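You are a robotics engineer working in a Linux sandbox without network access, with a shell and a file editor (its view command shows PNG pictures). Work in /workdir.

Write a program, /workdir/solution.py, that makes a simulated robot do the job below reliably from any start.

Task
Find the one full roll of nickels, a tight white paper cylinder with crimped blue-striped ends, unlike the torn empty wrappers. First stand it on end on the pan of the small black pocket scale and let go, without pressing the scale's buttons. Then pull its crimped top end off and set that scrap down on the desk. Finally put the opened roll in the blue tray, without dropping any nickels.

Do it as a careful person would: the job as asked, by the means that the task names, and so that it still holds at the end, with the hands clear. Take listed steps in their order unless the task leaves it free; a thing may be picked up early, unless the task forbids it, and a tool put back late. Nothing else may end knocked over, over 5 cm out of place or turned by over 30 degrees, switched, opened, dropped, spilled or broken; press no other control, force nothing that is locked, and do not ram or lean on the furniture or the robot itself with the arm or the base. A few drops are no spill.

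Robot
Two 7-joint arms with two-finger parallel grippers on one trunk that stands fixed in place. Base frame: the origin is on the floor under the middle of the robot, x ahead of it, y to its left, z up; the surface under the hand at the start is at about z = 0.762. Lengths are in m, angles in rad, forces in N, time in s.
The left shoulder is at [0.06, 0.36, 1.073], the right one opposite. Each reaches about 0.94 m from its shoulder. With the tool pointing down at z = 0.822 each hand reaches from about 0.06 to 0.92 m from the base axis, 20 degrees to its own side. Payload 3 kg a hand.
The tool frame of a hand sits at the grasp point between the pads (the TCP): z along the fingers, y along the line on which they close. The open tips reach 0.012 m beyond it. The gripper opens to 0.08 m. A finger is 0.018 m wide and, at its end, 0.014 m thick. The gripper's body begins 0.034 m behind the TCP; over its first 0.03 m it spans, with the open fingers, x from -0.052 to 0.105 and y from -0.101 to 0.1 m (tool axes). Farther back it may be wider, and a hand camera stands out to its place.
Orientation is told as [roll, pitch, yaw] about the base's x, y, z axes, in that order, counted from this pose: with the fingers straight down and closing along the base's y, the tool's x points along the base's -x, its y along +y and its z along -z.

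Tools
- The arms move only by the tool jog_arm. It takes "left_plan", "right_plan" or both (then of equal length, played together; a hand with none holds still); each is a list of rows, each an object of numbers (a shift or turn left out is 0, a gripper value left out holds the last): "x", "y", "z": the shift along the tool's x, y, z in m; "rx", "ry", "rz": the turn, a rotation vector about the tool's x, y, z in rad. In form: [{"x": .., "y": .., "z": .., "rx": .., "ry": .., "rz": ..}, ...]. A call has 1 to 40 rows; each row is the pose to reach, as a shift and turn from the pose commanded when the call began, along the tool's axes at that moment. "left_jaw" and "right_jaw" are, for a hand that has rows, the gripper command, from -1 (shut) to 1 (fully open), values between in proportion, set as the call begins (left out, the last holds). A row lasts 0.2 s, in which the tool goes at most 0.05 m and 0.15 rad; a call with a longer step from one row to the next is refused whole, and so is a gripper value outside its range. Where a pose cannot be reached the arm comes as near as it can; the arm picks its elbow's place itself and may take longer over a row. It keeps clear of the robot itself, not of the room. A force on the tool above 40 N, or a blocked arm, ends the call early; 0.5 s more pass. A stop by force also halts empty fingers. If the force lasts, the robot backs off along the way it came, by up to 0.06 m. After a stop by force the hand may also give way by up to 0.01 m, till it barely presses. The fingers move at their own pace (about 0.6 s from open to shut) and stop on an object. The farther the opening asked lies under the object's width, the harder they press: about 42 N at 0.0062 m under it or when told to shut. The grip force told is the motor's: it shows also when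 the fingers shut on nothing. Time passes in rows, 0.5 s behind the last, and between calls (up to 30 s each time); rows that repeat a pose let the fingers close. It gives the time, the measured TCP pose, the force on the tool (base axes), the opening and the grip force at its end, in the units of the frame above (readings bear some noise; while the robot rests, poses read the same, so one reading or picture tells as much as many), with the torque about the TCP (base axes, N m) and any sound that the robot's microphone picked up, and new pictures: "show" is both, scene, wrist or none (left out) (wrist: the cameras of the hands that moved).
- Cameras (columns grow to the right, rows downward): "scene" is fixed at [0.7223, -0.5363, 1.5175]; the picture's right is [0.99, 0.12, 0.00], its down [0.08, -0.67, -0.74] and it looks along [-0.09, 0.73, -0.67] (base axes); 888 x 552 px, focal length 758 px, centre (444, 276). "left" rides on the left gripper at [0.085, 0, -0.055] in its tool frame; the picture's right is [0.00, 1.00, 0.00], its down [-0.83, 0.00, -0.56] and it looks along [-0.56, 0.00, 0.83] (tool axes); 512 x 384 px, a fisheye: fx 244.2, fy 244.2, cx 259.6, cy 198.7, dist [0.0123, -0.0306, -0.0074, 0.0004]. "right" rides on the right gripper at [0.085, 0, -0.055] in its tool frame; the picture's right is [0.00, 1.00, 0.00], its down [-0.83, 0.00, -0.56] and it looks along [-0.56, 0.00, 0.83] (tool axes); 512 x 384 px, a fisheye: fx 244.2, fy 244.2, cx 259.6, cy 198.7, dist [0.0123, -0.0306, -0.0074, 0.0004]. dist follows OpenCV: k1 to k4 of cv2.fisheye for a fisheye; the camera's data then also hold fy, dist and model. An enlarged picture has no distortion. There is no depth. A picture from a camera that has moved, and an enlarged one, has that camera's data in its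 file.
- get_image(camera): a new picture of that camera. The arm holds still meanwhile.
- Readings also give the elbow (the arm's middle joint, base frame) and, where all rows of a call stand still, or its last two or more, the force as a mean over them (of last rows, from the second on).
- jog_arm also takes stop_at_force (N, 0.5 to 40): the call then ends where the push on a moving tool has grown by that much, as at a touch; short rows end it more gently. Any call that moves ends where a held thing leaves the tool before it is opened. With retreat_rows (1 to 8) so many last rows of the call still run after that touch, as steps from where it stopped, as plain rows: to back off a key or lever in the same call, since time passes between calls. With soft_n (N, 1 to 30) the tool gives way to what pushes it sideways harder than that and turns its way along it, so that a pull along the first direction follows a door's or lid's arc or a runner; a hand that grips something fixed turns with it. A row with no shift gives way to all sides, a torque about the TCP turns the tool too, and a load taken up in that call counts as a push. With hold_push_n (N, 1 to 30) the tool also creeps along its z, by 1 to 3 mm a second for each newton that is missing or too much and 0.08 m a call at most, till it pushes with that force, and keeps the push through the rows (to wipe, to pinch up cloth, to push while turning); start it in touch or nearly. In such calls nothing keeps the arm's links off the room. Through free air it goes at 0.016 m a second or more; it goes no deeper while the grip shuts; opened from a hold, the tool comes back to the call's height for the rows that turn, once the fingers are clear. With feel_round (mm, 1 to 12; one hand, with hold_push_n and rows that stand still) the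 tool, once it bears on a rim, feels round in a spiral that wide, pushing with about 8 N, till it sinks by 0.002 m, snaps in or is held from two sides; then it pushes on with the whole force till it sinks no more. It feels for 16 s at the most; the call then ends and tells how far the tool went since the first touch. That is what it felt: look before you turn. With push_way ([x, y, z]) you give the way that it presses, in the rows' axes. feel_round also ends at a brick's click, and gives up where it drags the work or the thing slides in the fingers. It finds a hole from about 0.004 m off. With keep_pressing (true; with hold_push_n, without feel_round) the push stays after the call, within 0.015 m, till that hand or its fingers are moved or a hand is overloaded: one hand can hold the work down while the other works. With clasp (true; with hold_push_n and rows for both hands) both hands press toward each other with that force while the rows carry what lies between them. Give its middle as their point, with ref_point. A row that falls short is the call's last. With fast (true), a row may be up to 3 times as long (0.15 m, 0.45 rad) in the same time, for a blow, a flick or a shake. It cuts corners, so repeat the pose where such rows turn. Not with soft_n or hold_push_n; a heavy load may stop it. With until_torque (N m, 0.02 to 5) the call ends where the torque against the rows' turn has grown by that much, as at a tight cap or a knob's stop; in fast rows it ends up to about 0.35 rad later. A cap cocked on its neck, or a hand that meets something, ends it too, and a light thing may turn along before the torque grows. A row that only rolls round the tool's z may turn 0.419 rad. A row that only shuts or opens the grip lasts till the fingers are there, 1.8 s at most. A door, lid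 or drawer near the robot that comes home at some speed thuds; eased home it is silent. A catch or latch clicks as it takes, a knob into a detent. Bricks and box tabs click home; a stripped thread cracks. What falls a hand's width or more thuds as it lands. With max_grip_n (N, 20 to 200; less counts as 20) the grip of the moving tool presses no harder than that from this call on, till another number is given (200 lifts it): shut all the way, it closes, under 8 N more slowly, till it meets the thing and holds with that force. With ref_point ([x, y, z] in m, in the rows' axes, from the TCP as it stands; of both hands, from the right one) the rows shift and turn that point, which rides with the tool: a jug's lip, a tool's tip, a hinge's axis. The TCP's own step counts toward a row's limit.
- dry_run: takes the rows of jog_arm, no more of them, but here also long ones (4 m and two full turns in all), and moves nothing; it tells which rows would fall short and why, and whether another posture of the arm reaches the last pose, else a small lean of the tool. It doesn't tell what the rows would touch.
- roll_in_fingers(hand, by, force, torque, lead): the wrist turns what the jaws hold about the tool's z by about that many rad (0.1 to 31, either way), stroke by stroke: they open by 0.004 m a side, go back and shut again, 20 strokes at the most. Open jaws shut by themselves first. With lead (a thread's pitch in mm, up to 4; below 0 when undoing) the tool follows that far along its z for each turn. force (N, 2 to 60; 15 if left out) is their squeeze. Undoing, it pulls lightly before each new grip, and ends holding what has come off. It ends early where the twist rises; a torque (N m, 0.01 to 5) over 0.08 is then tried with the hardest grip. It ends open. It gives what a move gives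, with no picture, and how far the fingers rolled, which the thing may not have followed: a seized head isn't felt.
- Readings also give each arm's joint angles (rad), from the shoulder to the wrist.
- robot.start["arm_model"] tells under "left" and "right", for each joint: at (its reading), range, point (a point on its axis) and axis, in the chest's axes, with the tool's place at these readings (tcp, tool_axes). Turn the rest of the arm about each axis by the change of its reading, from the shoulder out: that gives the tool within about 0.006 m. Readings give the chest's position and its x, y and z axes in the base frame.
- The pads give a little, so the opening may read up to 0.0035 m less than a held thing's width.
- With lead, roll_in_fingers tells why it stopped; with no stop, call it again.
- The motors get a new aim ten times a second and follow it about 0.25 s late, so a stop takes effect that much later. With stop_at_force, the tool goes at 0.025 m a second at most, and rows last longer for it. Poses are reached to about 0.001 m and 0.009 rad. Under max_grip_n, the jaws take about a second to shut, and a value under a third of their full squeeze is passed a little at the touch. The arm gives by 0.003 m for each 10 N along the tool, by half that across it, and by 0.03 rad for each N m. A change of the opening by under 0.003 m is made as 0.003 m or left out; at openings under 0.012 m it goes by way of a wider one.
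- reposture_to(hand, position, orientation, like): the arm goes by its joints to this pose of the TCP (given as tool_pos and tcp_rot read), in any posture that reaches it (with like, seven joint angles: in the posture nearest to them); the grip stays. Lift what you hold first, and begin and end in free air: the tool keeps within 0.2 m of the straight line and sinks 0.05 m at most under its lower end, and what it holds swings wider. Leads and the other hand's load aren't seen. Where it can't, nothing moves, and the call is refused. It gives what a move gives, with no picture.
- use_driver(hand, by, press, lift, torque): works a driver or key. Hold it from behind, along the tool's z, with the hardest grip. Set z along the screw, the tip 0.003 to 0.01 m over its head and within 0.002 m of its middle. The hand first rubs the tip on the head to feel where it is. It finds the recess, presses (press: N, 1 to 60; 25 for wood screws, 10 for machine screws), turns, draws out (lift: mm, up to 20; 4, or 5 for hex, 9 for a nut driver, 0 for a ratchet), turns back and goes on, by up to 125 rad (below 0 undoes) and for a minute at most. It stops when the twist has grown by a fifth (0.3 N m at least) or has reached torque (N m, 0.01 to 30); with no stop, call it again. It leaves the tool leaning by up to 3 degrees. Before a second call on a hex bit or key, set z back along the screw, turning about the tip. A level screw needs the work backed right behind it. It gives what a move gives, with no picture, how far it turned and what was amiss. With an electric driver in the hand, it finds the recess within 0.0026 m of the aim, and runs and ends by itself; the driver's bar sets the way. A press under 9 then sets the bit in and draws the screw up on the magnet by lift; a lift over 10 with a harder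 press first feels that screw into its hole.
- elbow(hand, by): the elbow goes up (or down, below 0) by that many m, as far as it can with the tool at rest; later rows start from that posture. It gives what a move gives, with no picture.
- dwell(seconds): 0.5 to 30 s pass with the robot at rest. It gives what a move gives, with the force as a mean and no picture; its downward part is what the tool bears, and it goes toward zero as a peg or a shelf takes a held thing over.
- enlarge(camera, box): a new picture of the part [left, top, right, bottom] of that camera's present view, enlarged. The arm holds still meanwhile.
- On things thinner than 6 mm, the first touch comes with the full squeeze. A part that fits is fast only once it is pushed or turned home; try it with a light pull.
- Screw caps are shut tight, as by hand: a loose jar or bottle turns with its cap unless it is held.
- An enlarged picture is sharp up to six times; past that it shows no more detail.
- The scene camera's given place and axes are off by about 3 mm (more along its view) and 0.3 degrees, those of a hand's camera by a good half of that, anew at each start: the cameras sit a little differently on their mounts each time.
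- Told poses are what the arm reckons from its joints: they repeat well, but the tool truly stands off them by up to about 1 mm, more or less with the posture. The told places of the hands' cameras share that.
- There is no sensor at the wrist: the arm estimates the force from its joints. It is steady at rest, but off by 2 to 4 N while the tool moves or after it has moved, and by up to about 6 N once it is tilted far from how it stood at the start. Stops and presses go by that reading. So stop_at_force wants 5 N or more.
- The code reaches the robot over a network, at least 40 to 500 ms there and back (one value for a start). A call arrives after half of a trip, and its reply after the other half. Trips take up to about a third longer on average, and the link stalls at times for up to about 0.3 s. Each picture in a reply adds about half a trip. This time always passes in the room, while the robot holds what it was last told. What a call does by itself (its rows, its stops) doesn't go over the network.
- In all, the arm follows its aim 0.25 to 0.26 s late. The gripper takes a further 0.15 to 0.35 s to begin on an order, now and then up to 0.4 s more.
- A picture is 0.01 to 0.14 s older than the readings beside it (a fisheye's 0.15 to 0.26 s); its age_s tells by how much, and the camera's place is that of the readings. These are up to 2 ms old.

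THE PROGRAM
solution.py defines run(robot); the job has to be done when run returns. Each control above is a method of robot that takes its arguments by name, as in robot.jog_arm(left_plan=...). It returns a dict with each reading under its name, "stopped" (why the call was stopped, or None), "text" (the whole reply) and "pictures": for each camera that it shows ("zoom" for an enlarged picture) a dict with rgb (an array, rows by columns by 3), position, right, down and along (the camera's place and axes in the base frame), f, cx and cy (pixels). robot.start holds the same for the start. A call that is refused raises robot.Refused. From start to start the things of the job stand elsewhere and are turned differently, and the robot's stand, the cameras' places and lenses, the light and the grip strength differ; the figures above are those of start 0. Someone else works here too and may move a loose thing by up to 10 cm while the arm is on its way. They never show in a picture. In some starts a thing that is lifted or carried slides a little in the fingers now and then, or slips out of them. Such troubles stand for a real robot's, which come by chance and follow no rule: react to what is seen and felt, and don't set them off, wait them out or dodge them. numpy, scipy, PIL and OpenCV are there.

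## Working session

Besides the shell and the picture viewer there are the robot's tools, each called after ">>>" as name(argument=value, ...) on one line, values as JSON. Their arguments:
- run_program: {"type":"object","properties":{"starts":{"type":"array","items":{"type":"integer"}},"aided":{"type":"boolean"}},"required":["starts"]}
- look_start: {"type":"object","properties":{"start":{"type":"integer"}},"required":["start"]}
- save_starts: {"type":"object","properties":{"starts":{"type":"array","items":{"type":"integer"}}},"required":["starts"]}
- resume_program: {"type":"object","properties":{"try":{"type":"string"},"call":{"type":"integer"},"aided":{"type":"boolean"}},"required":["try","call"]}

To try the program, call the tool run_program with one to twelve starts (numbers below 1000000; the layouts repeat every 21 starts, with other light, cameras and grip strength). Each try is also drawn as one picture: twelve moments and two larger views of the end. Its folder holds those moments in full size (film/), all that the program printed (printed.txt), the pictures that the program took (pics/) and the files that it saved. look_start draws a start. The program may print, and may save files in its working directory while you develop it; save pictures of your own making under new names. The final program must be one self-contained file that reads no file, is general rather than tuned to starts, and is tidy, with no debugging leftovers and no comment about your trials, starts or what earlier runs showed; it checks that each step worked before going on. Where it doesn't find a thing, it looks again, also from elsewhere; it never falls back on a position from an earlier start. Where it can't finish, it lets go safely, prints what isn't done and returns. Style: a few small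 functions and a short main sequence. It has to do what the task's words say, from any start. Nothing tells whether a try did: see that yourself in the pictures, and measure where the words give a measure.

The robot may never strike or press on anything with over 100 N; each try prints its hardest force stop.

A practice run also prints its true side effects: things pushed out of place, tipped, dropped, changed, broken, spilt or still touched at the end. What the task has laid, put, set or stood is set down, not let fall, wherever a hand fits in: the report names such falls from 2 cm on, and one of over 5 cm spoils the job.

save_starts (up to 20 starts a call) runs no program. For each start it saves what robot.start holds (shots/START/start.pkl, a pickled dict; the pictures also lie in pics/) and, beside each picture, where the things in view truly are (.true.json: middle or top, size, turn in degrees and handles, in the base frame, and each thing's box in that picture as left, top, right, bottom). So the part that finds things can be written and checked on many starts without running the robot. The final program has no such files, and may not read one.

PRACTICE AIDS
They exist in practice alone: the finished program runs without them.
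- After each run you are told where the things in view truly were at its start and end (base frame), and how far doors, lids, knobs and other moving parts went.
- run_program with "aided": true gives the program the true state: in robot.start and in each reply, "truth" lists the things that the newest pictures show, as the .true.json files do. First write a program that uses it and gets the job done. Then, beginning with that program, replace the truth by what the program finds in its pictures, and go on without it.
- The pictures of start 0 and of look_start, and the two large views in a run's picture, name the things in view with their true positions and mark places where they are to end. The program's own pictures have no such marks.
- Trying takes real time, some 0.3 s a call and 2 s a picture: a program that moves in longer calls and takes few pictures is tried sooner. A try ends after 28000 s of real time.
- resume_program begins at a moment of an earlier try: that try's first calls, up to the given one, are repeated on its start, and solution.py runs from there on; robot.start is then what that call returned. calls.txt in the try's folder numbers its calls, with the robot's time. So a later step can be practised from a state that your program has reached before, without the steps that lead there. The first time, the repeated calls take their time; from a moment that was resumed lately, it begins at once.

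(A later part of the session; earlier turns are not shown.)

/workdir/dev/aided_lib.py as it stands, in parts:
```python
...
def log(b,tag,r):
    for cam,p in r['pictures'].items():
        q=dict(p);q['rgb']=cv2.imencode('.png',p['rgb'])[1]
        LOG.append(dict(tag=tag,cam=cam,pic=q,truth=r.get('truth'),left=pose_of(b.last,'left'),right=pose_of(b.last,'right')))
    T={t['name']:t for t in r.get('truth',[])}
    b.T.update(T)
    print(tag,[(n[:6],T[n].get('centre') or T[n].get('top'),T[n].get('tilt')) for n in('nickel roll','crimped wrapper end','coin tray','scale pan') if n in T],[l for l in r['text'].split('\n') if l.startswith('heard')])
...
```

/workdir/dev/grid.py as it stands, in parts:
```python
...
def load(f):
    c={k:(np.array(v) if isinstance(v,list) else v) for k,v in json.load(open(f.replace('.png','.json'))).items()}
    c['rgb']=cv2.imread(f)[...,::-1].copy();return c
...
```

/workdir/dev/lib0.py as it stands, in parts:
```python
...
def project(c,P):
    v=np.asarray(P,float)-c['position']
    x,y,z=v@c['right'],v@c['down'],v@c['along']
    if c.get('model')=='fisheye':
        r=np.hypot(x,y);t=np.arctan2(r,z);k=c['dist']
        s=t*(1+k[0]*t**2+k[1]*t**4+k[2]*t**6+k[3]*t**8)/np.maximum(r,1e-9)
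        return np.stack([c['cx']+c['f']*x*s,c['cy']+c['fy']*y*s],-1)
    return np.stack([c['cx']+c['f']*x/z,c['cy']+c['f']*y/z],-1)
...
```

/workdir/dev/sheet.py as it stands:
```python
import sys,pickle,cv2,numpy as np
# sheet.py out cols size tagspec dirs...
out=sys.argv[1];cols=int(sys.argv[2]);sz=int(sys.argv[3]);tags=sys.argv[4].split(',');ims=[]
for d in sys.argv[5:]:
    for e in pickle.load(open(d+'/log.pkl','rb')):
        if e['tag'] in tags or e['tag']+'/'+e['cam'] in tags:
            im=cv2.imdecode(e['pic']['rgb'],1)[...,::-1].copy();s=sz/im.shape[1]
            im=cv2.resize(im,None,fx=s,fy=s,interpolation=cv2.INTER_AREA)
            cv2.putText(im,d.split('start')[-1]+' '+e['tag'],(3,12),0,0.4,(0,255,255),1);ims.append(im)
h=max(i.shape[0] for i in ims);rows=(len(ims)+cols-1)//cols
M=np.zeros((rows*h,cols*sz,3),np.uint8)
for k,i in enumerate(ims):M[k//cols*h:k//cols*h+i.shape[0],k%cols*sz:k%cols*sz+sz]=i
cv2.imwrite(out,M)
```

>>> resume_program(try="009_start6", call=45, aided=true)

```text
start 6: the program ran to its end; ended at 86 s after 13 calls; force stops 0; side effects: roll is still touched; roll/cap is still touched; picture: runs/013_start6/film.png
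truly, at the start (base frame, m): nickel roll middle [0.873, -0.057, 0.803], turned -90.0 degrees; scale pan top [0.75, 0.17, 0.78], turned -90.0 degrees; coin tray middle [0.584, -0.014, 0.777], turned 174.0 degrees; focus ring middle [0.788, 0.34, 0.896], turned to 0.0 degrees (shut 0.0, open 180.0); coin microscope middle [0.8, 0.34, 0.896], turned -90.0 degrees; scale power button middle [0.678, 0.198, 0.775], slid to -0.0 (shut 0.0, open 0.002); microscope power button middle [0.742, 0.285, 0.777], slid to -0.0 (shut 0.0, open 0.002); scale tare button middle [0.678, 0.142, 0.775], slid to -0.0 (shut 0.0, open 0.002); scale pan middle [0.75, 0.17, 0.779], slid to 0.0 (shut 0.0, open 0.003); pocket scale middle [0.73, 0.17, 0.767], turned -90.0 degrees; nickel middle [0.649, -0.163, 0.763], turned -5.0 degrees; nickel middle [0.651, -0.187, 0.763], turned -10.0 degrees; nickel middle [0.648, -0.136, 0.763], turned -12.0 degrees; nickel middle [0.646, -0.11, 0.763], turned -20.0 degrees; nickel middle [0.648, -0.251, 0.763], turned -90.0 degrees; nickel middle [0.644, -0.086, 0.763], turned -15.0 degrees
truly, at the end (base frame, m): nickel roll middle [0.55, 0.0, 0.87], turned -22.0 degrees; scale pan top [0.75, 0.17, 0.78], turned -90.0 degrees; coin tray middle [0.584, -0.014, 0.777], turned 174.0 degrees; crimped wrapper end middle [0.55, 0.029, 0.95], turned -22.0 degrees; nickel middle [0.644, -0.086, 0.763], turned -15.0 degrees; nickel middle [0.646, -0.11, 0.763], turned -20.0 degrees; nickel middle [0.648, -0.136, 0.763], turned -12.0 degrees; nickel middle [0.649, -0.163, 0.763], turned -5.0 degrees; scale tare button middle [0.678, 0.142, 0.775], slid to -0.0 (shut 0.0, open 0.002); nickel middle [0.651, -0.187, 0.763], turned -10.0 degrees; scale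 power button middle [0.678, 0.198, 0.775], slid to -0.0 (shut 0.0, open 0.002); pocket scale middle [0.73, 0.17, 0.767], turned -90.0 degrees; scale pan middle [0.75, 0.17, 0.779], slid to 0.0 (shut 0.0, open 0.003); nickel middle [0.648, -0.251, 0.763], turned -90.0 degrees; nickel middle [0.65, -0.31, 0.763], turned -80.0 degrees; large loupe lens middle [0.734, -0.287, 0.771], turned to -145.0 degrees (shut 0.0, open -170.0)
truly, parts that move: focus ring turns from 0 (shut) to 180 (open) degrees: 0 at the start, 0 to 0 on the way, 0 at the end; scale power button slides from 0 (shut) to 2 (open) mm: -0 at the start, -0 to -0 on the way, -0 at the end; microscope power button slides from 0 (shut) to 2 (open) mm: -0 at the start, -0 to -0 on the way, -0 at the end; scale tare button slides from 0 (shut) to 2 (open) mm: -0 at the start, -0 to -0 on the way, -0 at the end; scale pan slides from 0 (shut) to 3 (open) mm: 0 at the start, 0 to 3.1 on the way, 0 at the end; large loupe lens turns from 0 (shut) to -170 (open) degrees: -145 at the start, -145 to -145 on the way, -145 at the end; coin case lid turns from 0 (shut) to 105 (open) degrees: -0 at the start, -0 to -0 on the way, -0 at the end; small loupe lens turns from 0 (shut) to -170 (open) degrees: -0 at the start, -0 to -0 on the way, -0 at the end
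```

>>> resume_program(try="009_start2", call=45, aided=true)

```text
start 2: the program ran to its end; ended at 76 s after 13 calls; force stops 0; side effects: roll is still touched; roll/cap is still touched; picture: runs/014_start2/film.png
truly, at the start (base frame, m): nickel roll middle [0.873, -0.057, 0.803], turned -90.0 degrees; scale pan top [0.75, 0.17, 0.78], turned -90.0 degrees; coin tray middle [0.531, -0.128, 0.776], turned 83.0 degrees; nickel middle [0.648, -0.251, 0.763], turned -90.0 degrees; nickel middle [0.65, -0.31, 0.763], turned -80.0 degrees; nickel middle [0.651, -0.187, 0.763], turned -10.0 degrees; nickel middle [0.649, -0.163, 0.763], turned -5.0 degrees; nickel middle [0.648, -0.136, 0.763], turned -12.0 degrees; nickel middle [0.65, -0.377, 0.763], turned -100.0 degrees; nickel middle [0.646, -0.11, 0.763], turned -20.0 degrees; nickel middle [0.649, -0.4, 0.763], turned -75.0 degrees; small loupe lens middle [0.713, -0.328, 0.771], turned to -0.0 degrees (shut 0.0, open -170.0); nickel middle [0.644, -0.086, 0.763], turned -15.0 degrees; folding loupe middle [0.72, -0.319, 0.771], turned -90.0 degrees; nickel middle [0.649, -0.423, 0.763], turned -85.0 degrees; large loupe lens middle [0.734, -0.287, 0.771], turned to -145.0 degrees (shut 0.0, open -170.0)
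truly, at the end (base frame, m): nickel roll middle [0.55, 0.001, 0.871], turned -21.0 degrees; scale pan top [0.75, 0.17, 0.78], turned -90.0 degrees; coin tray middle [0.531, -0.128, 0.776], turned 83.0 degrees; crimped wrapper end middle [0.55, 0.031, 0.951], turned -21.0 degrees; nickel middle [0.644, -0.086, 0.763], turned -15.0 degrees; nickel middle [0.646, -0.11, 0.763], turned -20.0 degrees; nickel middle [0.648, -0.136, 0.763], turned -12.0 degrees; nickel middle [0.649, -0.163, 0.763], turned -5.0 degrees; scale tare button middle [0.678, 0.142, 0.775], slid to -0.0 (shut 0.0, open 0.002); nickel middle [0.651, -0.187, 0.763], turned -10.0 degrees; scale power button middle [0.678, 0.198, 0.775], slid to -0.0 (shut 0.0, open 0.002); pocket scale middle [0.73, 0.17, 0.767], turned -90.0 degrees; scale pan middle [0.75, 0.17, 0.779], slid to 0.0 (shut 0.0, open 0.003); nickel middle [0.648, -0.251, 0.763], turned -90.0 degrees; nickel middle [0.65, -0.31, 0.763], turned -80.0 degrees; large loupe lens middle [0.734, -0.287, 0.771], turned to -145.0 degrees (shut 0.0, open -170.0)
truly, parts that move: small loupe lens turns from 0 (shut) to -170 (open) degrees: -0 at the start, -0 to -0 on the way, -0 at the end; large loupe lens turns from 0 (shut) to -170 (open) degrees: -145 at the start, -145 to -145 on the way, -145 at the end; scale tare button slides from 0 (shut) to 2 (open) mm: -0 at the start, -0 to -0 on the way, -0 at the end; scale power button slides from 0 (shut) to 2 (open) mm: -0 at the start, -0 to -0 on the way, -0 at the end; scale pan slides from 0 (shut) to 3 (open) mm: 0 at the start, 0 to 3.2 on the way, 0 at the end; focus ring turns from 0 (shut) to 180 (open) degrees: 0 at the start, 0 to 0 on the way, 0 at the end; coin case lid turns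 from 0 (shut) to 105 (open) degrees: -0 at the start, -0 to -0 on the way, -0 at the end; microscope power button slides from 0 (shut) to 2 (open) mm: -0 at the start, -0 to -0 on the way, -0 at the end
```

```bash
cd /workdir && for r in 012_start12 013_start6 014_start2; do grep -v '^d[0-9]' runs/$r/out.txt | grep -v 'gap left' | cut -c1-130|tail -6; done; python3 dev/sheet.py dev/m.png 6 256 d15:left,d16:left,d17:left,d18:left,d19:left,d99:left runs/012_start12 runs/013_start6 runs/014_start2
```

```text
   ['heard: pop']
0.015 [0.5486, 0.0032, 0.9272] [0.5494, -0.0046, 0.8726] [-1.7, 0.1, 0.1] [2.7, -1.8, -2.3] [0.28, -0.11, 0.1] [-0.11, 0.5, 0.36]
0.016 [0.5487, 0.003, 0.9278] [0.5494, -0.0046, 0.8726] [-2.0, 0.6, -0.1] [2.7, -2.1, -2.3] [0.27, -0.1, 0.09] [-0.09, 0.5, 0.36]
0.017 [0.5488, 0.0032, 0.9288] [0.5494, -0.0046, 0.8726] [-2.3, 0.5, -0.5] [2.8, -1.9, -2.1] [0.26, -0.11, 0.1] [-0.16, 0.36, 0.33
0.018 [0.5479, 0.004, 0.9309] [0.5494, -0.0046, 0.8727] [-1.4, 0.7, -0.3] [2.5, -1.9, -2.0] [0.22, -0.21, 0.04] [-0.17, 0.35, 0.31
0.019 [0.5482, 0.0038, 0.9319] [0.5494, -0.0046, 0.8726] [-1.2, 0.4, -0.4] [2.7, -2.1, -2.3] [0.2, -0.19, -0.01] [-0.14, 0.36, 0.3
   ['heard: pop']
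0.015 [0.5495, 0.0035, 0.9288] [0.5496, -0.0043, 0.8756] [0.0, 0.8, -2.6] [2.7, -1.2, -2.5] [-0.28, -0.03, 0.1] [-0.04, 0.07, 0.25
0.016 [0.5497, 0.0037, 0.9295] [0.5496, -0.0042, 0.8757] [-0.2, 0.8, -2.5] [4.0, -0.3, -3.7] [-0.28, -0.02, 0.08] [0.03, 0.14, 0.3
0.017 [0.5496, 0.0035, 0.9303] [0.5496, -0.0042, 0.8757] [0.0, 0.9, -2.3] [3.9, -0.4, -3.7] [-0.27, 0.0, 0.06] [0.03, 0.14, 0.31]
0.018 [0.5496, 0.0037, 0.9315] [0.5496, -0.0042, 0.8756] [0.1, 0.9, -1.9] [3.9, -0.3, -3.7] [-0.31, 0.04, 0.07] [0.04, 0.15, 0.31]
0.019 [0.5496, 0.0037, 0.9327] [0.5496, -0.0042, 0.8757] [0.3, 0.9, -2.2] [3.9, -0.3, -3.7] [-0.32, 0.06, 0.04] [0.03, 0.14, 0.3]
   ['heard: pop']
0.015 [0.5499, 0.0048, 0.9297] [0.5499, -0.0048, 0.8755] [-2.1, -1.8, -1.1] [2.2, -1.2, -2.8] [-0.03, -0.03, 0.12] [0.28, 0.15, 0.
0.016 [0.5502, 0.0048, 0.9304] [0.5499, -0.0049, 0.8754] [-1.7, -1.7, -1.5] [2.2, -1.2, -2.9] [-0.07, 0.01, 0.09] [0.3, 0.15, 0.26
0.017 [0.55, 0.0047, 0.9312] [0.5499, -0.0048, 0.8755] [-2.0, -1.6, -1.8] [2.6, -1.2, -3.6] [-0.11, -0.02, 0.08] [0.32, 0.18, 0.32
0.018 [0.5497, 0.0058, 0.9319] [0.5499, -0.0048, 0.8754] [-1.8, -1.7, -2.2] [2.5, -1.3, -3.4] [-0.1, -0.03, 0.05] [0.32, 0.16, 0.3
0.019 [0.5496, 0.0056, 0.9341] [0.5498, -0.0048, 0.8755] [-1.4, -2.2, -1.8] [2.5, -1.1, -3.4] [-0.09, 0.02, 0.0] [0.31, 0.15, 0.31
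```

View /workdir/dev/m.png

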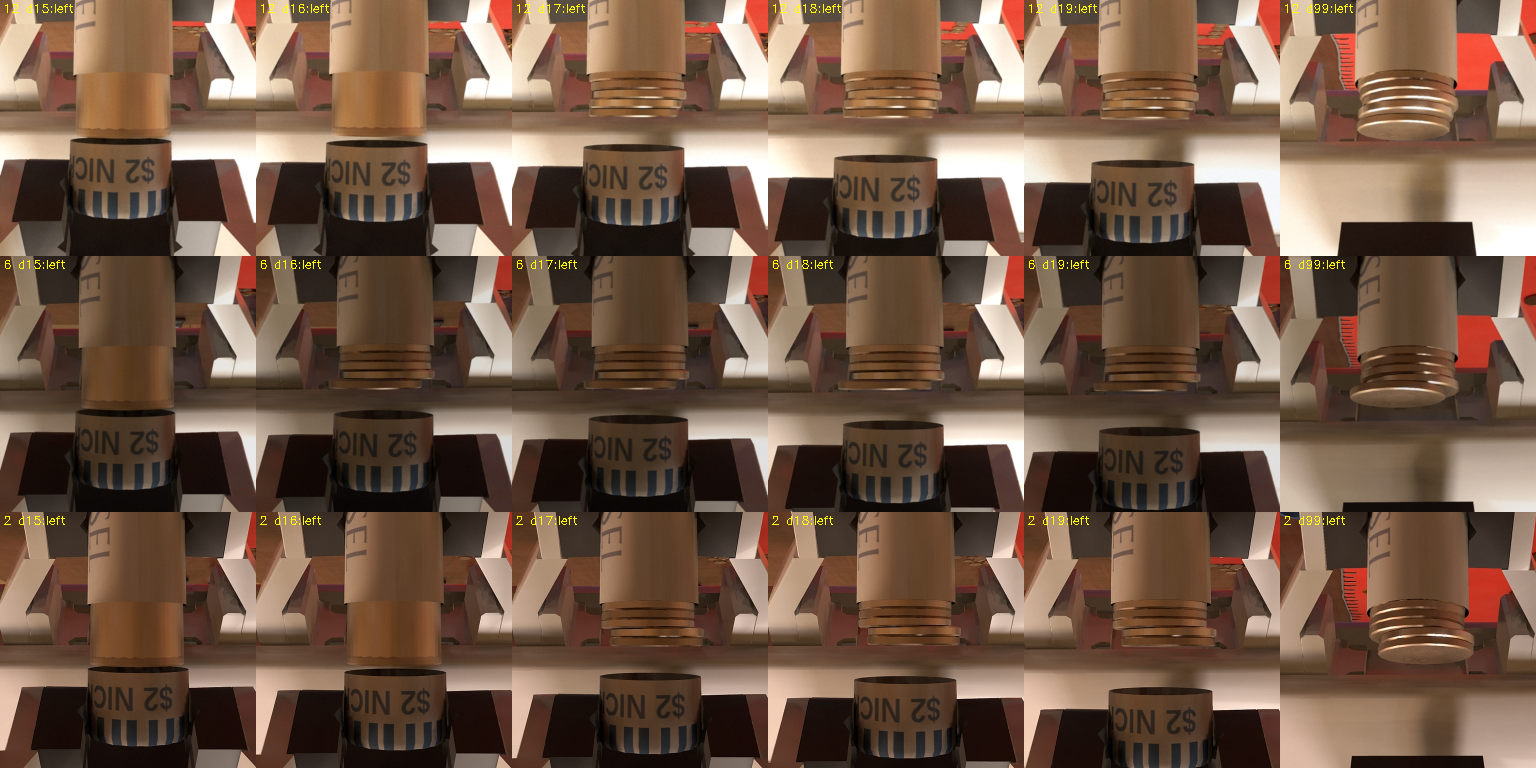

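```bash
cd /workdir && python3 dev/sheet.py dev/m.png 3 512 survey runs/009_start{0,3} runs/010_start{9,12}; python3 dev/sheet.py dev/m2.png 5 300 scale:left,pan_above:right runs/009_start{0,2,3,4,5} runs/010_start{9,10,11,12,13}
```

```text
(no output)
```

View /workdir/dev/m.png

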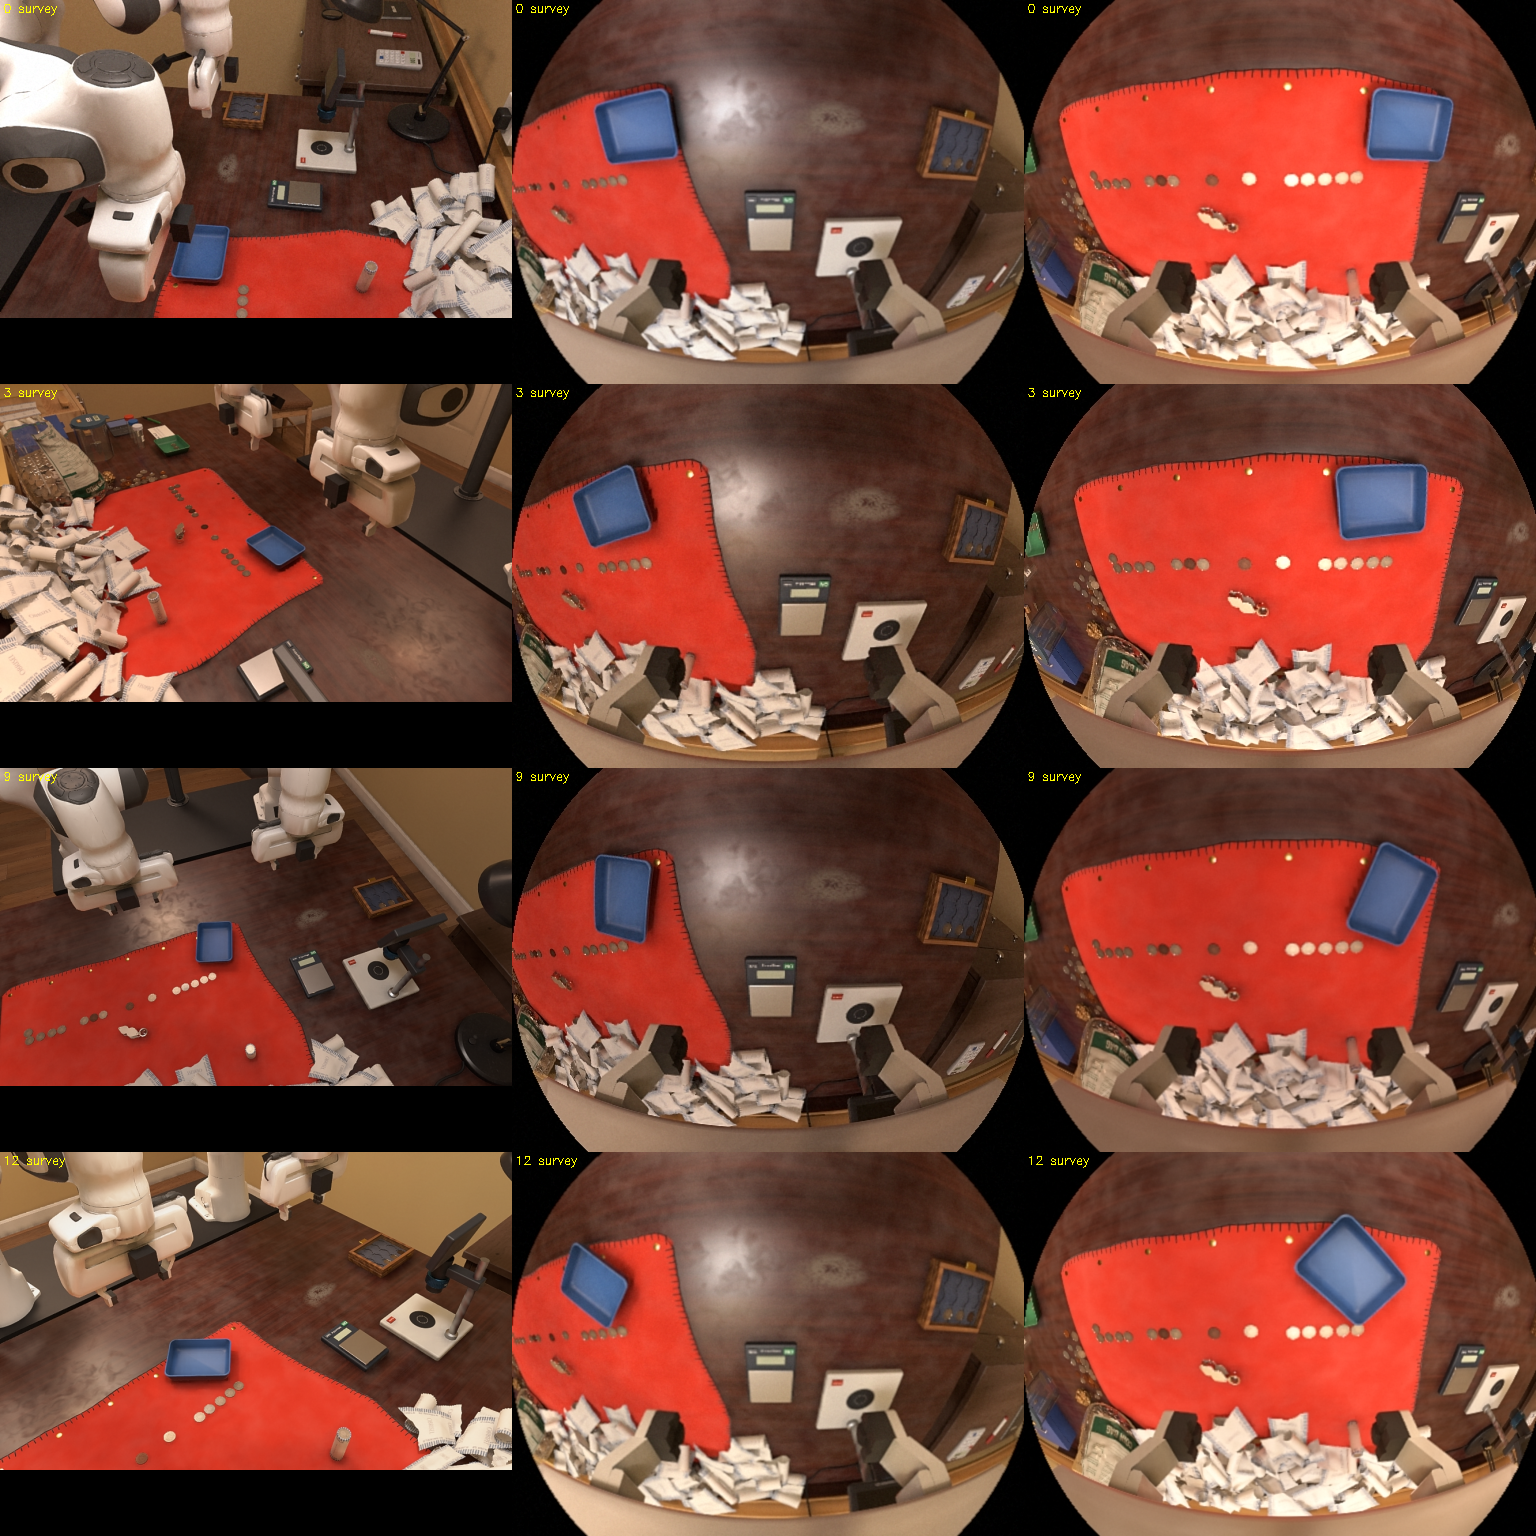

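View /workdir/dev/m2.png

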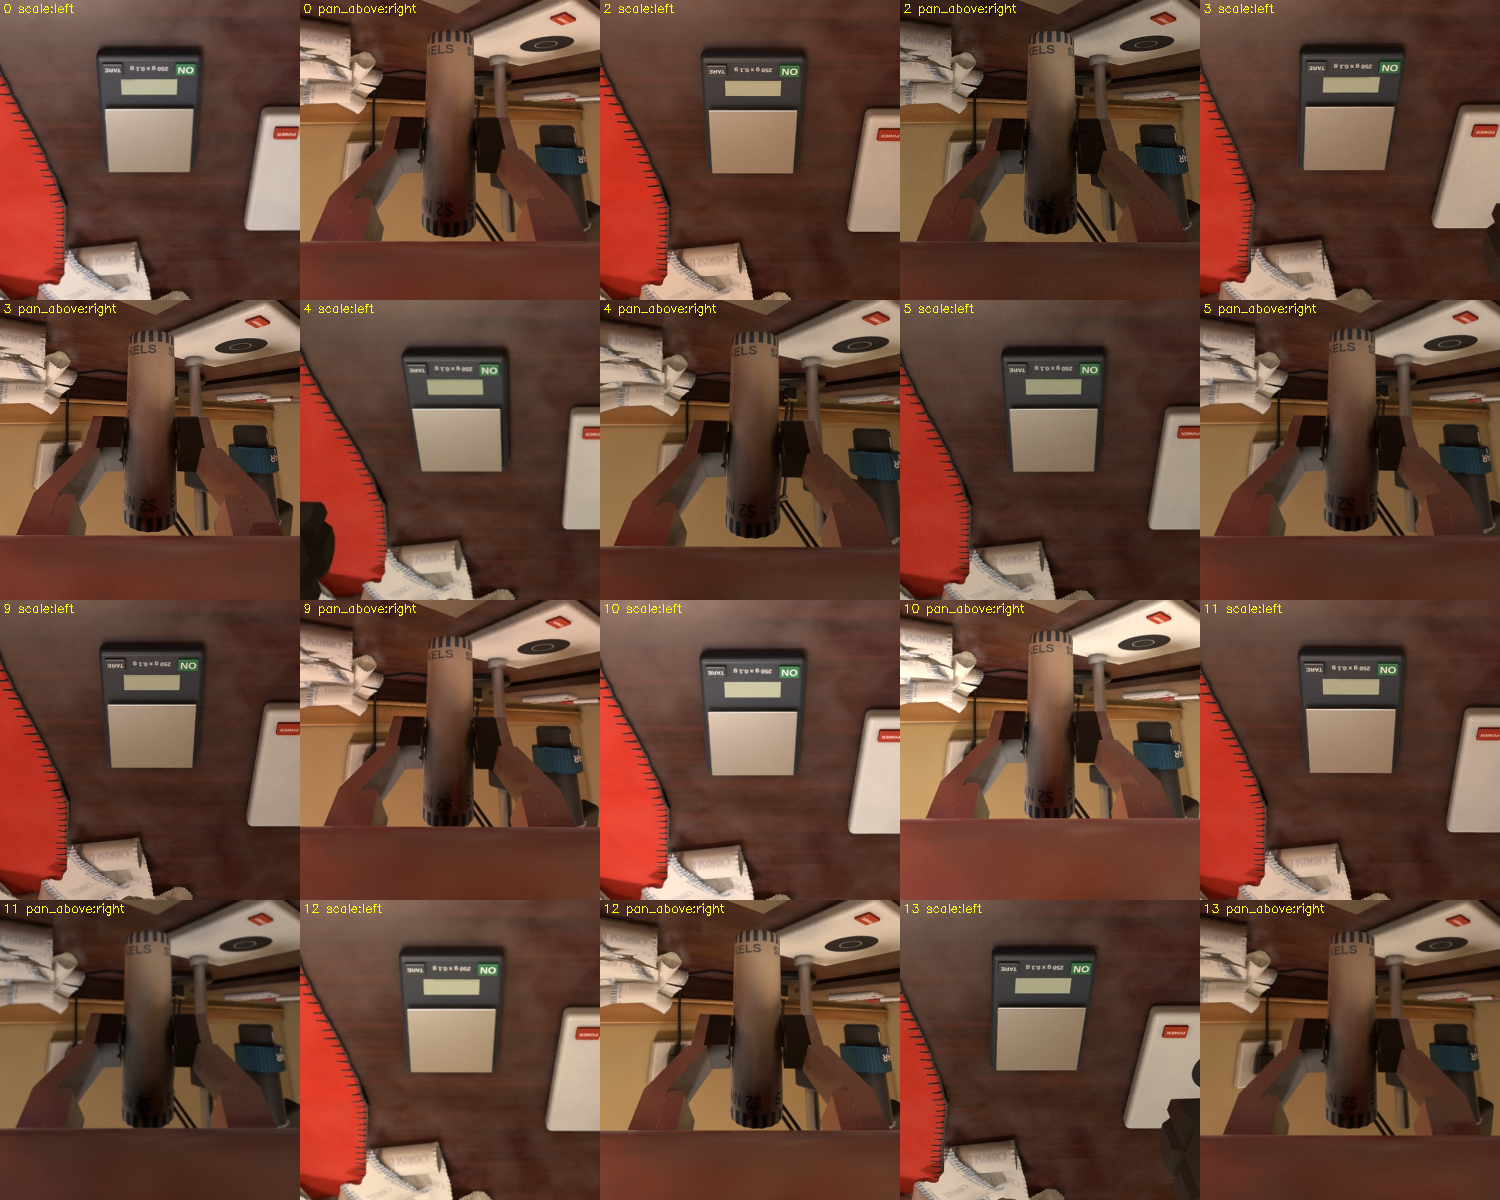

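```bash
cd /workdir && cat > dev/data.py <<'E'
import pickle,glob,cv2,numpy as np
np.set_printoptions(precision=1,suppress=True,linewidth=220)
def entries(pattern):
    for d in sorted(glob.glob(pattern)):
        try:L=pickle.load(open(d+'/log.pkl','rb'))
        except FileNotFoundError:continue
        T={}
        for e in L:
            p=dict(e['pic']);p['rgb']=cv2.imdecode(p['rgb'],1)
            for k in('position','right','down','along'):p[k]=np.array(p[k],float)
            T=dict(T);T.update({t['name']:t for t in e['truth'] or []})
            yield dict(e,pic=p,T=T,run=d.split('/')[-1])
OLD=['runs/009_*','runs/010_*']
def old():
    for p in OLD:yield from entries(p)
E
cat > /tmp/b.py <<'E'
import sys;sys.path.insert(0,'dev')
from data import *
from lib0 import project
ims=[]
for e in old():
    if e['tag']=='pan_pre6:right' and len(ims)<7:
        p=e['pic'];c=np.array(e['T']['nickel roll']['centre']);a=np.array([0,0,1.])
        if not ims:print({k:v for k,v in p.items() if k!='rgb'},e['T']['nickel roll'],e['T']['crimped wrapper end'])
        v=p['position']-c;s=np.cross(a,v);s/=np.linalg.norm(s);f=np.cross(s,a)
        t=np.arange(0.05,-0.05,-0.0002)[:,None,None];x=np.arange(-0.02,0.02,0.0002)[None,:,None]
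        P=c+t*a+x*s+np.sqrt(np.maximum(0.0115**2-x**2,0))*f
        uv=project(p,P).astype(np.float32);im=cv2.remap(p['rgb'],uv[...,0],uv[...,1],1)[...,::-1].copy()
        im=cv2.convertScaleAbs(im,alpha=1.5)
        for z in(-40,-35,35,40):cv2.line(im,(0,250-z*5),(30,250-z*5),(0,255,0))
        for xx in(-11.5,11.5):cv2.line(im,(int(100+xx*5),0),(int(100+xx*5),30),(0,255,0))
        ims.append(im)
cv2.imwrite('dev/m.png',np.hstack(ims))
E
python3 /tmp/b.py
```

```text
{'position': array([0.63  , 0.0801, 0.8376]), 'right': array([-0.6071,  0.7946,  0.0031]), 'down': array([0.1236, 0.0906, 0.9882]), 'along': array([ 0.785 ,  0.6003, -0.1532]), 'f': 602.3, 'cx': 257.7, 'cy': 244.2, 'age_s': 0.169} {'name': 'nickel roll', 'centre': [0.748, 0.17, 0.818], 'size': [0.023, 0.023, 0.079], 'yaw': -73.0, 'tilt': 0, 'foot_top_z': [0.778, 0.857]} {'name': 'crimped wrapper end', 'centre': [0.748, 0.17, 0.851], 'size': [0.023, 0.023, 0.014], 'yaw': -73.0, 'tilt': 0, 'foot_top_z': [0.844, 0.858]}
```

View /workdir/dev/m.png

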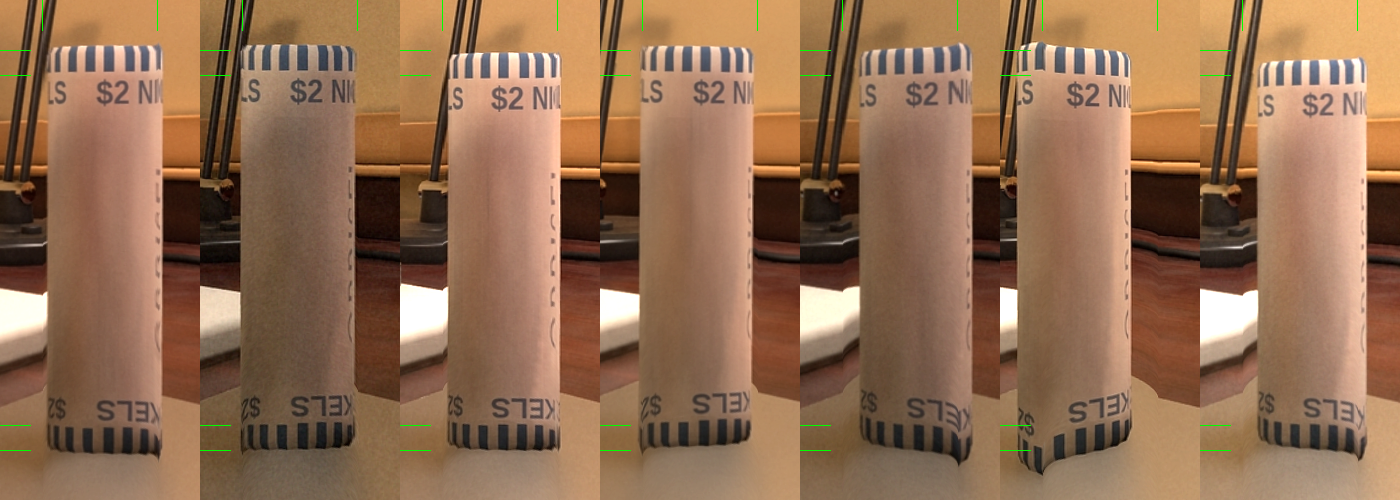

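```bash
cd /workdir && cat > dev/vis.py <<'E'
import cv2
import numpy as np

DESK, UP = 0.762, np.array([0.0, 0.0, 1.0])
RADIUS, LENGTH, BAND, STRIPES = 0.0113, 0.080, 0.005, 18
RANDOM = np.random.default_rng(0)


def unit(v):
    return v / np.maximum(np.linalg.norm(v, axis=-1, keepdims=True), 1e-9)


def prepare(picture):
    picture = dict(picture)
    for key in ('position', 'right', 'down', 'along'):
        picture[key] = np.array(picture[key], float)
    picture['log'] = np.log(cv2.GaussianBlur(picture['rgb'].astype(np.float32), (0, 0), 0.7) + 10)
    return picture


def pixels(picture, points):
    axes = np.float32([picture['right'], picture['down'], picture['along']])
    x, y, z = np.moveaxis(np.float32(points - picture['position']) @ axes.T, -1, 0)
    if picture.get('model') == 'fisheye':
        off_axis = np.maximum(np.hypot(x, y), 1e-9)
        angle = np.minimum(np.arctan2(off_axis, z), 1.4)
        scale = angle * np.polyval(np.float32([*picture['dist'][::-1], 1]), angle ** 2) / off_axis
    else:
        scale = 1 / np.maximum(z, 1e-4)
    return np.float32(picture['cx'] + picture['f'] * x * scale), np.float32(picture['cy'] + picture['f'] * y * scale)


def colours(picture, points):
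    u, v = pixels(picture, points.reshape(len(points), -1, 3))
    seen = cv2.remap(picture['log'], u, v, cv2.INTER_LINEAR, borderValue=(np.nan,) * 3)
    return seen.reshape(points.shape)


def soft(values, axis):
    return np.nan_to_num(np.tanh(values / 0.3)).mean(axis)


def roll_marks(picture, centres, axes, blur):
    sight = picture['position'] - centres
    side = unit(np.cross(axes, sight))
    frames = np.stack([axes, side, np.cross(side, axes)], 1)
    distance = np.linalg.norm(sight, axis=1).mean()
    margin = min(max(blur, 1.3 * distance / picture['f']), 0.004)

    def at(along, across, front):
        return colours(picture, centres[:, None, None] + np.einsum('abi,kij->kabj', np.stack(np.broadcast_arrays(along[:, None], across, front), -1), frames, optimize=True))

    across = np.array([-RADIUS - margin, -RADIUS + margin, 0, RADIUS - margin, RADIUS + margin])
    body = at(np.linspace(-0.033, 0.033, 10), across, np.array([0, 0, RADIUS, 0, 0]))
    edges = np.linalg.norm(body[:, :, [0, 4]] - body[:, :, [1, 3]], axis=-1)
    outline = np.sqrt(soft(edges, 1).prod(1))
    rough = soft(np.linalg.norm(np.diff(body[:, 1:-1, 1:4], axis=1), axis=-1), (1, 2))
    turn = np.linspace(-2.5, 2.5, 20, endpoint=False) * 2 * np.pi / STRIPES
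    inset = np.array([BAND / 2, BAND - min(margin, 0.002), BAND + margin, 0.014])
    rings = at(np.r_[inset - LENGTH / 2, LENGTH / 2 - inset], RADIUS * np.sin(turn), RADIUS * np.cos(turn))[..., 0]
    rings = rings.reshape(-1, 2, 4, len(turn))
    level = rings.mean(-1)
    dark = soft(level[..., 3] - level[..., 0], 1)
    wave = np.abs(rings @ np.exp(1j * STRIPES * turn)) / len(turn) * 2
    pure = np.nan_to_num(wave / (np.sqrt(2) * rings.std(-1) + 0.05))
    stripes = (pure[..., 0] + pure[..., 1]) / 2 - pure[..., 2] / 2
    return outline, rough, dark, stripes


def roll_score(pictures, centres, axes, blur):
    total = 0
    for picture in pictures:
        outline, rough, dark, stripes = roll_marks(picture, centres, axes, blur)
        total = total + outline - rough + 0.5 * dark + stripes.mean(1)
    return total / len(pictures)


def fit_roll(pictures, centre, axis, shift, lean, rounds=16):
    mean = np.r_[centre, axis]
    spread = np.diag(np.r_[np.broadcast_to(shift, 3), [lean] * 3] ** 2)
    for k in range(rounds):
        tries = RANDOM.multivariate_normal(mean, spread, 400, method='eigh')
        tries[:, 3:] = unit(tries[:, 3:])
        scores = roll_score(pictures, tries[:, :3], tries[:, 3:], 0.003 * 0.8 ** k)
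        best = tries[np.argsort(-scores)[:30]]
        mean, spread = best.mean(0), 0.8 * np.cov(best.T) + 0.3 * spread
    return mean[:3], unit(mean[3:]), scores.max()
E
cat > /tmp/c.py <<'E'
import sys,time;sys.path.insert(0,'dev')
from data import *
import vis
from vis import *
from collections import defaultdict
rs=np.random.default_rng(1);out=defaultdict(list);t0=time.time()
for e in old():
    if e['cam']=='zoom' and e['tag'].split(':')[0] in('far','mat_pre13','mat_pre6','mat_around','mat_lifted','pan_above','pan_stands','pan_pre6','pan_lifted','meet','pulled','tray_above','tray_stands') and e['tag'] not in('pulled:left','far:left'):
        p=prepare(e['pic']);r=e['T']['nickel roll'];c=np.array(r['centre'])
        pr,R=e['right']
        c1,a1,s=fit_roll([p],c+rs.normal(0,0.003,3),UP,0.005,0.08)
        m=roll_marks(p,c1[None],a1[None],0)
        v=unit((c-p['position'])*[1,1,0]);sd=np.cross(UP,v);d=c1-c
        out[e['tag']].append([1000*d@v,1000*d@sd,1000*d[2],np.degrees(a1@v),np.degrees(a1@sd),10*s,10*m[0][0],10*m[1][0],10*m[2][0],*(10*m[3][0])])
print(time.time()-t0,'depth side z tiltv tilts score outline rough dark sb st')
for k,v in out.items():
    v=np.array(v);print(k.ljust(18),'med',np.median(v,0));print(' '*18,'min',v.min(0));print(' '*18,'max',v.max(0))
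E
python3 /tmp/c.py
```

```text
16.757717609405518 depth side z tiltv tilts score outline rough dark sb st
far:right          med [ 0.1 -0.7  0.   1.7 -3.2 18.8  8.8  1.8  8.8  7.3  8.1]
                   min [-12.3 -18.8 -12.  -43.1  -3.6   2.9   4.5   1.7   0.    0.5   0.5]
                   max [ 9.3  6.6  3.   5.3  1.3 20.2  9.6  4.4  9.2  7.7  8.5]
far:scene          med [-5.9  0.3  8.9 -4.1 -2.8 18.3  9.9  2.3  8.8  5.6  7. ]
                   min [-16.   -9.9 -10.5 -12.9  -4.4  12.1   7.8   1.4  -0.6   4.4   4. ]
                   max [ 4.9  6.1 25.1  2.1  4.5 20.1 10.   3.   9.2  7.   8.2]
mat_pre13:right    med [ 1.7  0.4  0.2  1.8 -3.5 18.3  8.8  2.7  8.9  7.1  8.4]
                   min [-2.9 -2.3 -1.9  0.6 -3.9 17.7  8.7  2.3  8.8  6.5  7.7]
                   max [ 6.9  5.2  3.6  2.5 -3.3 19.4  9.4  3.   9.4  8.2  8.5]
mat_pre6:right     med [ 0.9  0.4  0.6  2.  -3.5 18.2  8.7  2.6  8.6  7.   8.5]
                   min [-2.  -2.4 -2.8  0.9 -3.7 17.3  8.3  2.1  8.3  6.6  8.2]
                   max [ 4.9  4.5  2.1  3.5 -3.1 18.5  9.1  3.2  9.1  7.3  8.8]
mat_around:right   med [ 1.1  0.4  0.5  2.9 -3.4 17.4  9.6  4.4  9.6  7.2  7.6]
                   min [-2.1 -1.7 -1.8  1.3 -3.8 15.9  9.4  3.6  9.6  6.7  5.3]
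                   max [ 4.5  4.9  1.3  5.3 -3.  18.5  9.7  5.   9.8  7.8  7.9]
mat_lifted:right   med [ 0.8 -0.3  1.2  4.4 -0.3 15.   9.5  6.6  9.3  7.5  7.3]
                   min [-2.4 -2.2 -1.2  2.4 -1.  13.5  9.   6.1  8.7  6.9  6. ]
                   max [ 4.7  4.   2.3  6.4  0.2 16.   9.9  7.   9.4  7.9  7.8]
pan_above:right    med [ 0.3 -0.1  1.   6.4 -0.2 13.3  8.9  7.2  9.3  7.6  6.7]
                   min [-2.7 -2.2 -0.6  5.3 -0.7 11.9  8.4  6.9  8.8  6.8  5.7]
                   max [ 4.5  4.4  2.   8.2  0.8 14.2  9.3  7.7  9.5  8.1  7.6]
pan_stands:right   med [ 0.3  0.1  0.3 -1.5  0.1 18.5  8.8  2.4  8.7  7.2  8.2]
                   min [-3.4 -2.5 -2.  -2.2 -0.4 17.   8.2  1.8  8.5  6.5  7.6]
                   max [ 4.   5.   1.3 -0.4  0.5 19.   9.3  3.1  9.1  8.   8.7]
pan_pre6:right     med [ 1.4 -0.   0.3 -1.4  0.1 18.1  8.8  2.7  7.8  7.9  8.4]
                   min [-3.1 -2.8 -1.4 -3.  -0.4 16.9  8.3  2.5  7.3  7.3  7.5]
                   max [ 4.4  5.   1.8  0.7  0.4 19.1  9.1  3.1  8.3  8.6  9. ]
pan_lifted:right   med [ 4.2 -0.6 -0.9 10.8 -0.7  8.8  7.8  6.3  6.9  6.5  1. ]
                   min [ -7.6 -10.1  -8.5  -1.6 -21.1   6.4   5.2   4.4   4.9   3.5   0.2]
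                   max [18.2  4.6  0.4 27.6  1.1  9.5  8.5  7.5  9.   7.9  2.5]
meet:right         med [ 4.   0.1 -1.2 10.4  0.3  9.7  7.7  6.3  7.7  7.8  1.7]
                   min [ 0.4 -2.6 -3.9  6.2 -0.8  8.8  6.5  5.5  6.8  7.1  0.3]
                   max [ 9.4  4.3  0.8 12.8  1.7 10.6  8.   6.7  8.4  8.3  2.6]
meet:left          med [ 0.1 -0.2 -0.1 -0.5  0.4 15.5  9.4  5.1  8.3  6.4  7.6]
                   min [-5.7 -2.  -1.7 -2.   0.  14.8  9.2  5.   7.9  6.2  7.1]
                   max [ 3.   2.7  2.4  0.7  1.  16.   9.6  5.7  8.7  6.8  8.2]
pulled:right       med [ 4.5  0.1 -1.3  9.7  0.7  8.9  7.2  6.2  7.2  7.4  1. ]
                   min [-2.1 -2.4 -6.4  0.2 -1.5  7.4  5.2  4.7  3.8  6.3  0.3]
                   max [12.5  4.4  1.3 22.   2.8 10.2  8.   6.5  8.9  8.3  1.9]
tray_above:right   med [ 2.8 -0.1 -0.4  5.   0.6  9.5  7.8  6.2  7.5  7.6  0.7]
                   min [-4.2 -2.2 -5.9 -1.1 -0.8  8.2  6.1  3.3  4.4  6.4  0.3]
                   max [11.   4.9  1.5 21.8  3.4 10.8  8.9  6.9  9.2  8.4  1.8]
tray_stands:right  med [ 1.8 -0.3 -2.1 -9.4  0.4 11.   7.5  3.   8.8  3.8  1.2]
                   min [ -1.8  -1.8  -4.7 -13.8  -0.8  10.3   6.2   2.5   7.5  -0.4  -0.1]
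                   max [ 9.6  3.7 -1.  18.5  1.1 12.3  8.5  3.9  9.8  7.1  2.2]
```

```bash
cd /workdir && python3 - <<'E'
s=open('dev/vis.py').read()
s=s.replace("total = total + outline - rough + 0.5 * dark + stripes.mean(1)","total = total + outline + stripes.mean(1) + (0.5 * dark - rough) * (blur > 0.0015)")
s=s.replace("outline = np.sqrt(soft(edges, 1).prod(1))","outline = np.sqrt(soft(edges / 2, 1).prod(1))")
s=s.replace("np.linspace(-0.033, 0.033, 10)","np.linspace(-0.036, 0.036, 16)")
open('dev/vis.py','w').write(s)
E
python3 /tmp/c.py | cut -c1-100
```

```text
22.91877317428589 depth side z tiltv tilts score outline rough dark sb st
far:right          med [-3.4 -0.5  2.6  0.9 -3.3 14.3  6.7  2.7  8.8  7.3  7.9]
                   min [-14.   -9.2  -2.1 -23.9  -3.6   4.    2.8   1.7  -4.1   0.9   0.6]
                   max [33.1  6.5  5.1  1.3  0.9 15.8  7.8  3.9  9.2  7.8  8.5]
far:scene          med [-5.3  0.3  9.5 -4.1 -3.  15.2  8.8  2.5  8.8  5.7  7.1]
                   min [-12.7 -10.    5.4 -11.9  -4.4  12.7   7.2   1.1  -0.1   0.5   4.3]
                   max [ 0.8  6.1 20.6  1.8  4.5 16.4  9.3  3.4  9.2  7.   8.2]
mat_pre13:right    med [ 0.   0.5  1.2  1.  -3.4 14.7  6.9  2.8  8.9  7.2  8.3]
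                   min [-3.6 -2.2 -1.3  0.  -3.7 14.1  6.6  2.6  8.8  6.5  7.7]
                   max [ 5.9  5.2  4.1  1.5 -3.2 16.2  7.9  3.3  9.4  8.   8.6]
mat_pre6:right     med [ 0.8  0.5  0.8  1.4 -3.5 15.   7.1  3.3  8.6  7.2  8.5]
                   min [-2.7 -2.4 -2.3  0.9 -3.7 14.4  6.6  2.7  8.3  6.6  8.2]
                   max [ 4.3  4.7  2.1  2.  -2.9 16.   8.   3.8  9.1  7.6  8.8]
mat_around:right   med [ 1.   0.3  0.6  4.3 -3.4 15.7  8.3  4.1  9.7  7.5  7.6]
                   min [-2.3 -1.7 -1.8  3.4 -3.8 14.2  8.   3.7  9.6  6.9  5.3]
                   max [ 4.4  4.8  1.5  5.5 -3.1 16.5  8.7  5.1  9.8  8.1  8.1]
mat_lifted:right   med [ 0.7 -0.4  1.2  5.2 -0.3 16.   8.5  5.7  9.3  7.5  7.2]
                   min [-2.4 -2.2 -1.2  2.8 -1.  14.8  8.   5.2  8.7  6.9  6.1]
                   max [ 4.4  4.1  2.3  6.1 -0.1 16.6  8.9  6.2  9.4  7.9  7.8]
pan_above:right    med [ 0.4 -0.   1.   6.1 -0.2 14.5  7.3  6.   9.3  7.6  6.8]
                   min [-2.9 -2.1 -0.6  5.1 -0.7 13.2  7.   5.7  8.9  6.6  5.8]
                   max [ 4.5  4.8  2.   7.1  0.5 15.2  8.   6.8  9.5  8.3  7.5]
pan_stands:right   med [-0.2  0.1  0.5 -1.9 -0.  15.   7.5  2.6  8.7  7.3  7.9]
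                   min [-3.3 -2.4 -1.8 -2.7 -0.4 14.1  7.1  2.   8.4  6.5  7.5]
                   max [ 3.3  5.   1.4 -1.3  0.4 16.   8.   3.2  9.   8.1  8.5]
pan_pre6:right     med [ 0.6  0.   0.3 -2.3  0.1 15.3  7.3  2.7  7.8  7.9  8.2]
                   min [-3.  -2.8 -1.4 -3.3 -0.5 13.7  6.3  2.4  7.3  7.1  7.4]
                   max [ 4.2  5.   2.  -0.3  0.3 16.5  7.9  3.1  8.2  8.5  9. ]
pan_lifted:right   med [ 0.9 -0.5  0.1  6.6  0.3 11.8  7.   6.1 -0.2  7.8  1.7]
                   min [ -4.   -8.9  -2.7  -5.4 -16.7   5.5   2.9   5.6  -1.5   4.2   0.3]
                   max [ 8.1  4.2  1.9 10.7  1.  13.1  7.7  6.7  8.7  8.2  2.8]
meet:right         med [ 2.   0.  -0.4  6.2  0.3 10.5  5.4  5.1  2.8  8.   2.2]
                   min [-0.8 -2.5 -3.2  0.8 -0.6  9.4  4.6  4.6  0.7  7.3  0.8]
                   max [ 8.7  3.8  1.5 10.3  1.6 12.2  6.2  5.6  7.6  8.6  3.3]
meet:left          med [-1.1 -0.   0.4 -1.8  0.2 14.7  7.9  4.4  8.3  6.5  7.2]
                   min [-5.9 -2.1 -1.3 -2.8 -0.3 14.3  7.6  4.1  7.8  6.2  6.8]
                   max [ 1.5  2.5  2.2 -0.5  0.7 15.6  8.7  4.8  8.6  7.2  7.8]
pulled:right       med [ 1.2  0.1  0.2  4.4  0.3 10.8  5.7  5.5  2.8  8.2  1.9]
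                   min [-1.5 -1.9 -2.   2.  -0.4  9.7  4.8  5.1  0.3  7.8  0. ]
                   max [ 7.5  4.   2.   8.1  1.1 11.6  6.3  5.9  7.6  8.8  2.8]
tray_above:right   med [ 1.1 -0.2  0.1  5.1  0.4 10.6  5.8  5.5  2.6  7.8  1.6]
                   min [-4.  -2.  -2.4  1.8 -0.2  9.6  5.1  5.   0.7  7.3  0.7]
                   max [ 7.7  3.9  1.2  9.2  1.3 11.5  6.7  6.5  6.   8.4  2.3]
tray_stands:right  med [-1.3 -0.2  0.1 -0.4  0.4  8.7  5.7  3.5  3.   6.2  0.7]
                   min [ -4.8  -1.7  -8.4 -21.8  -1.2   6.9   5.2   2.7   0.5   1.2   0.1]
                   max [2.8 3.7 3.3 5.4 1.3 9.8 6.4 3.7 9.4 7.6 2.4]
```

```bash
cd /workdir && cat > /tmp/b.py <<'E'
import sys;sys.path.insert(0,'dev')
from data import *
from vis import *
ims=[]
for e in entries('runs/010_start1[01]'):
    if e['tag'] in('pan_around:right','pan_above:right','pan_lifted:right','meet:right'):
        p=prepare(e['pic']);r=e['T']['nickel roll'];c=np.array(r['centre'])
        c,a,sc=fit_roll([p],c,UP,0.003,0.0 if 0 else 0.05);print(e['tag'],r['tilt'],np.degrees(np.arccos(a[2])))
        v=p['position']-c;s=unit(np.cross(a,v));f=np.cross(s,a)
        t=np.arange(0.045,-0.045,-0.0001)[:,None,None];x=np.arange(-0.009,0.009,0.0001)[None,:,None]*0+np.r_[np.arange(-0.015,-0.006,0.0001)[:90],np.arange(0.006,0.015,0.0001)[:90]][None,:,None]
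        P=c+t*a+x*s
        u,w=pixels(p,P);im=cv2.remap(p['rgb'],u,w,1)[...,::-1].copy()
        im=cv2.convertScaleAbs(im,alpha=1.8)
        for xx in(37,143):
            for y in range(0,900,40):cv2.line(im,(xx,y),(xx,y+8),(0,255,0))
        ims.append(im)
cv2.imwrite('dev/m.png',np.hstack(ims))
E
python3 /tmp/b.py
```

```text
pan_above:right 3 7.175909681642976
pan_around:right 0 4.563576668201533
pan_lifted:right 0 8.453328320555235
meet:right 1 9.176947389235735
pan_above:right 4 6.163993543765384
pan_around:right 0 6.0710853856238804
pan_lifted:right 0 7.66162837966283
meet:right 1 9.124958623825583
```

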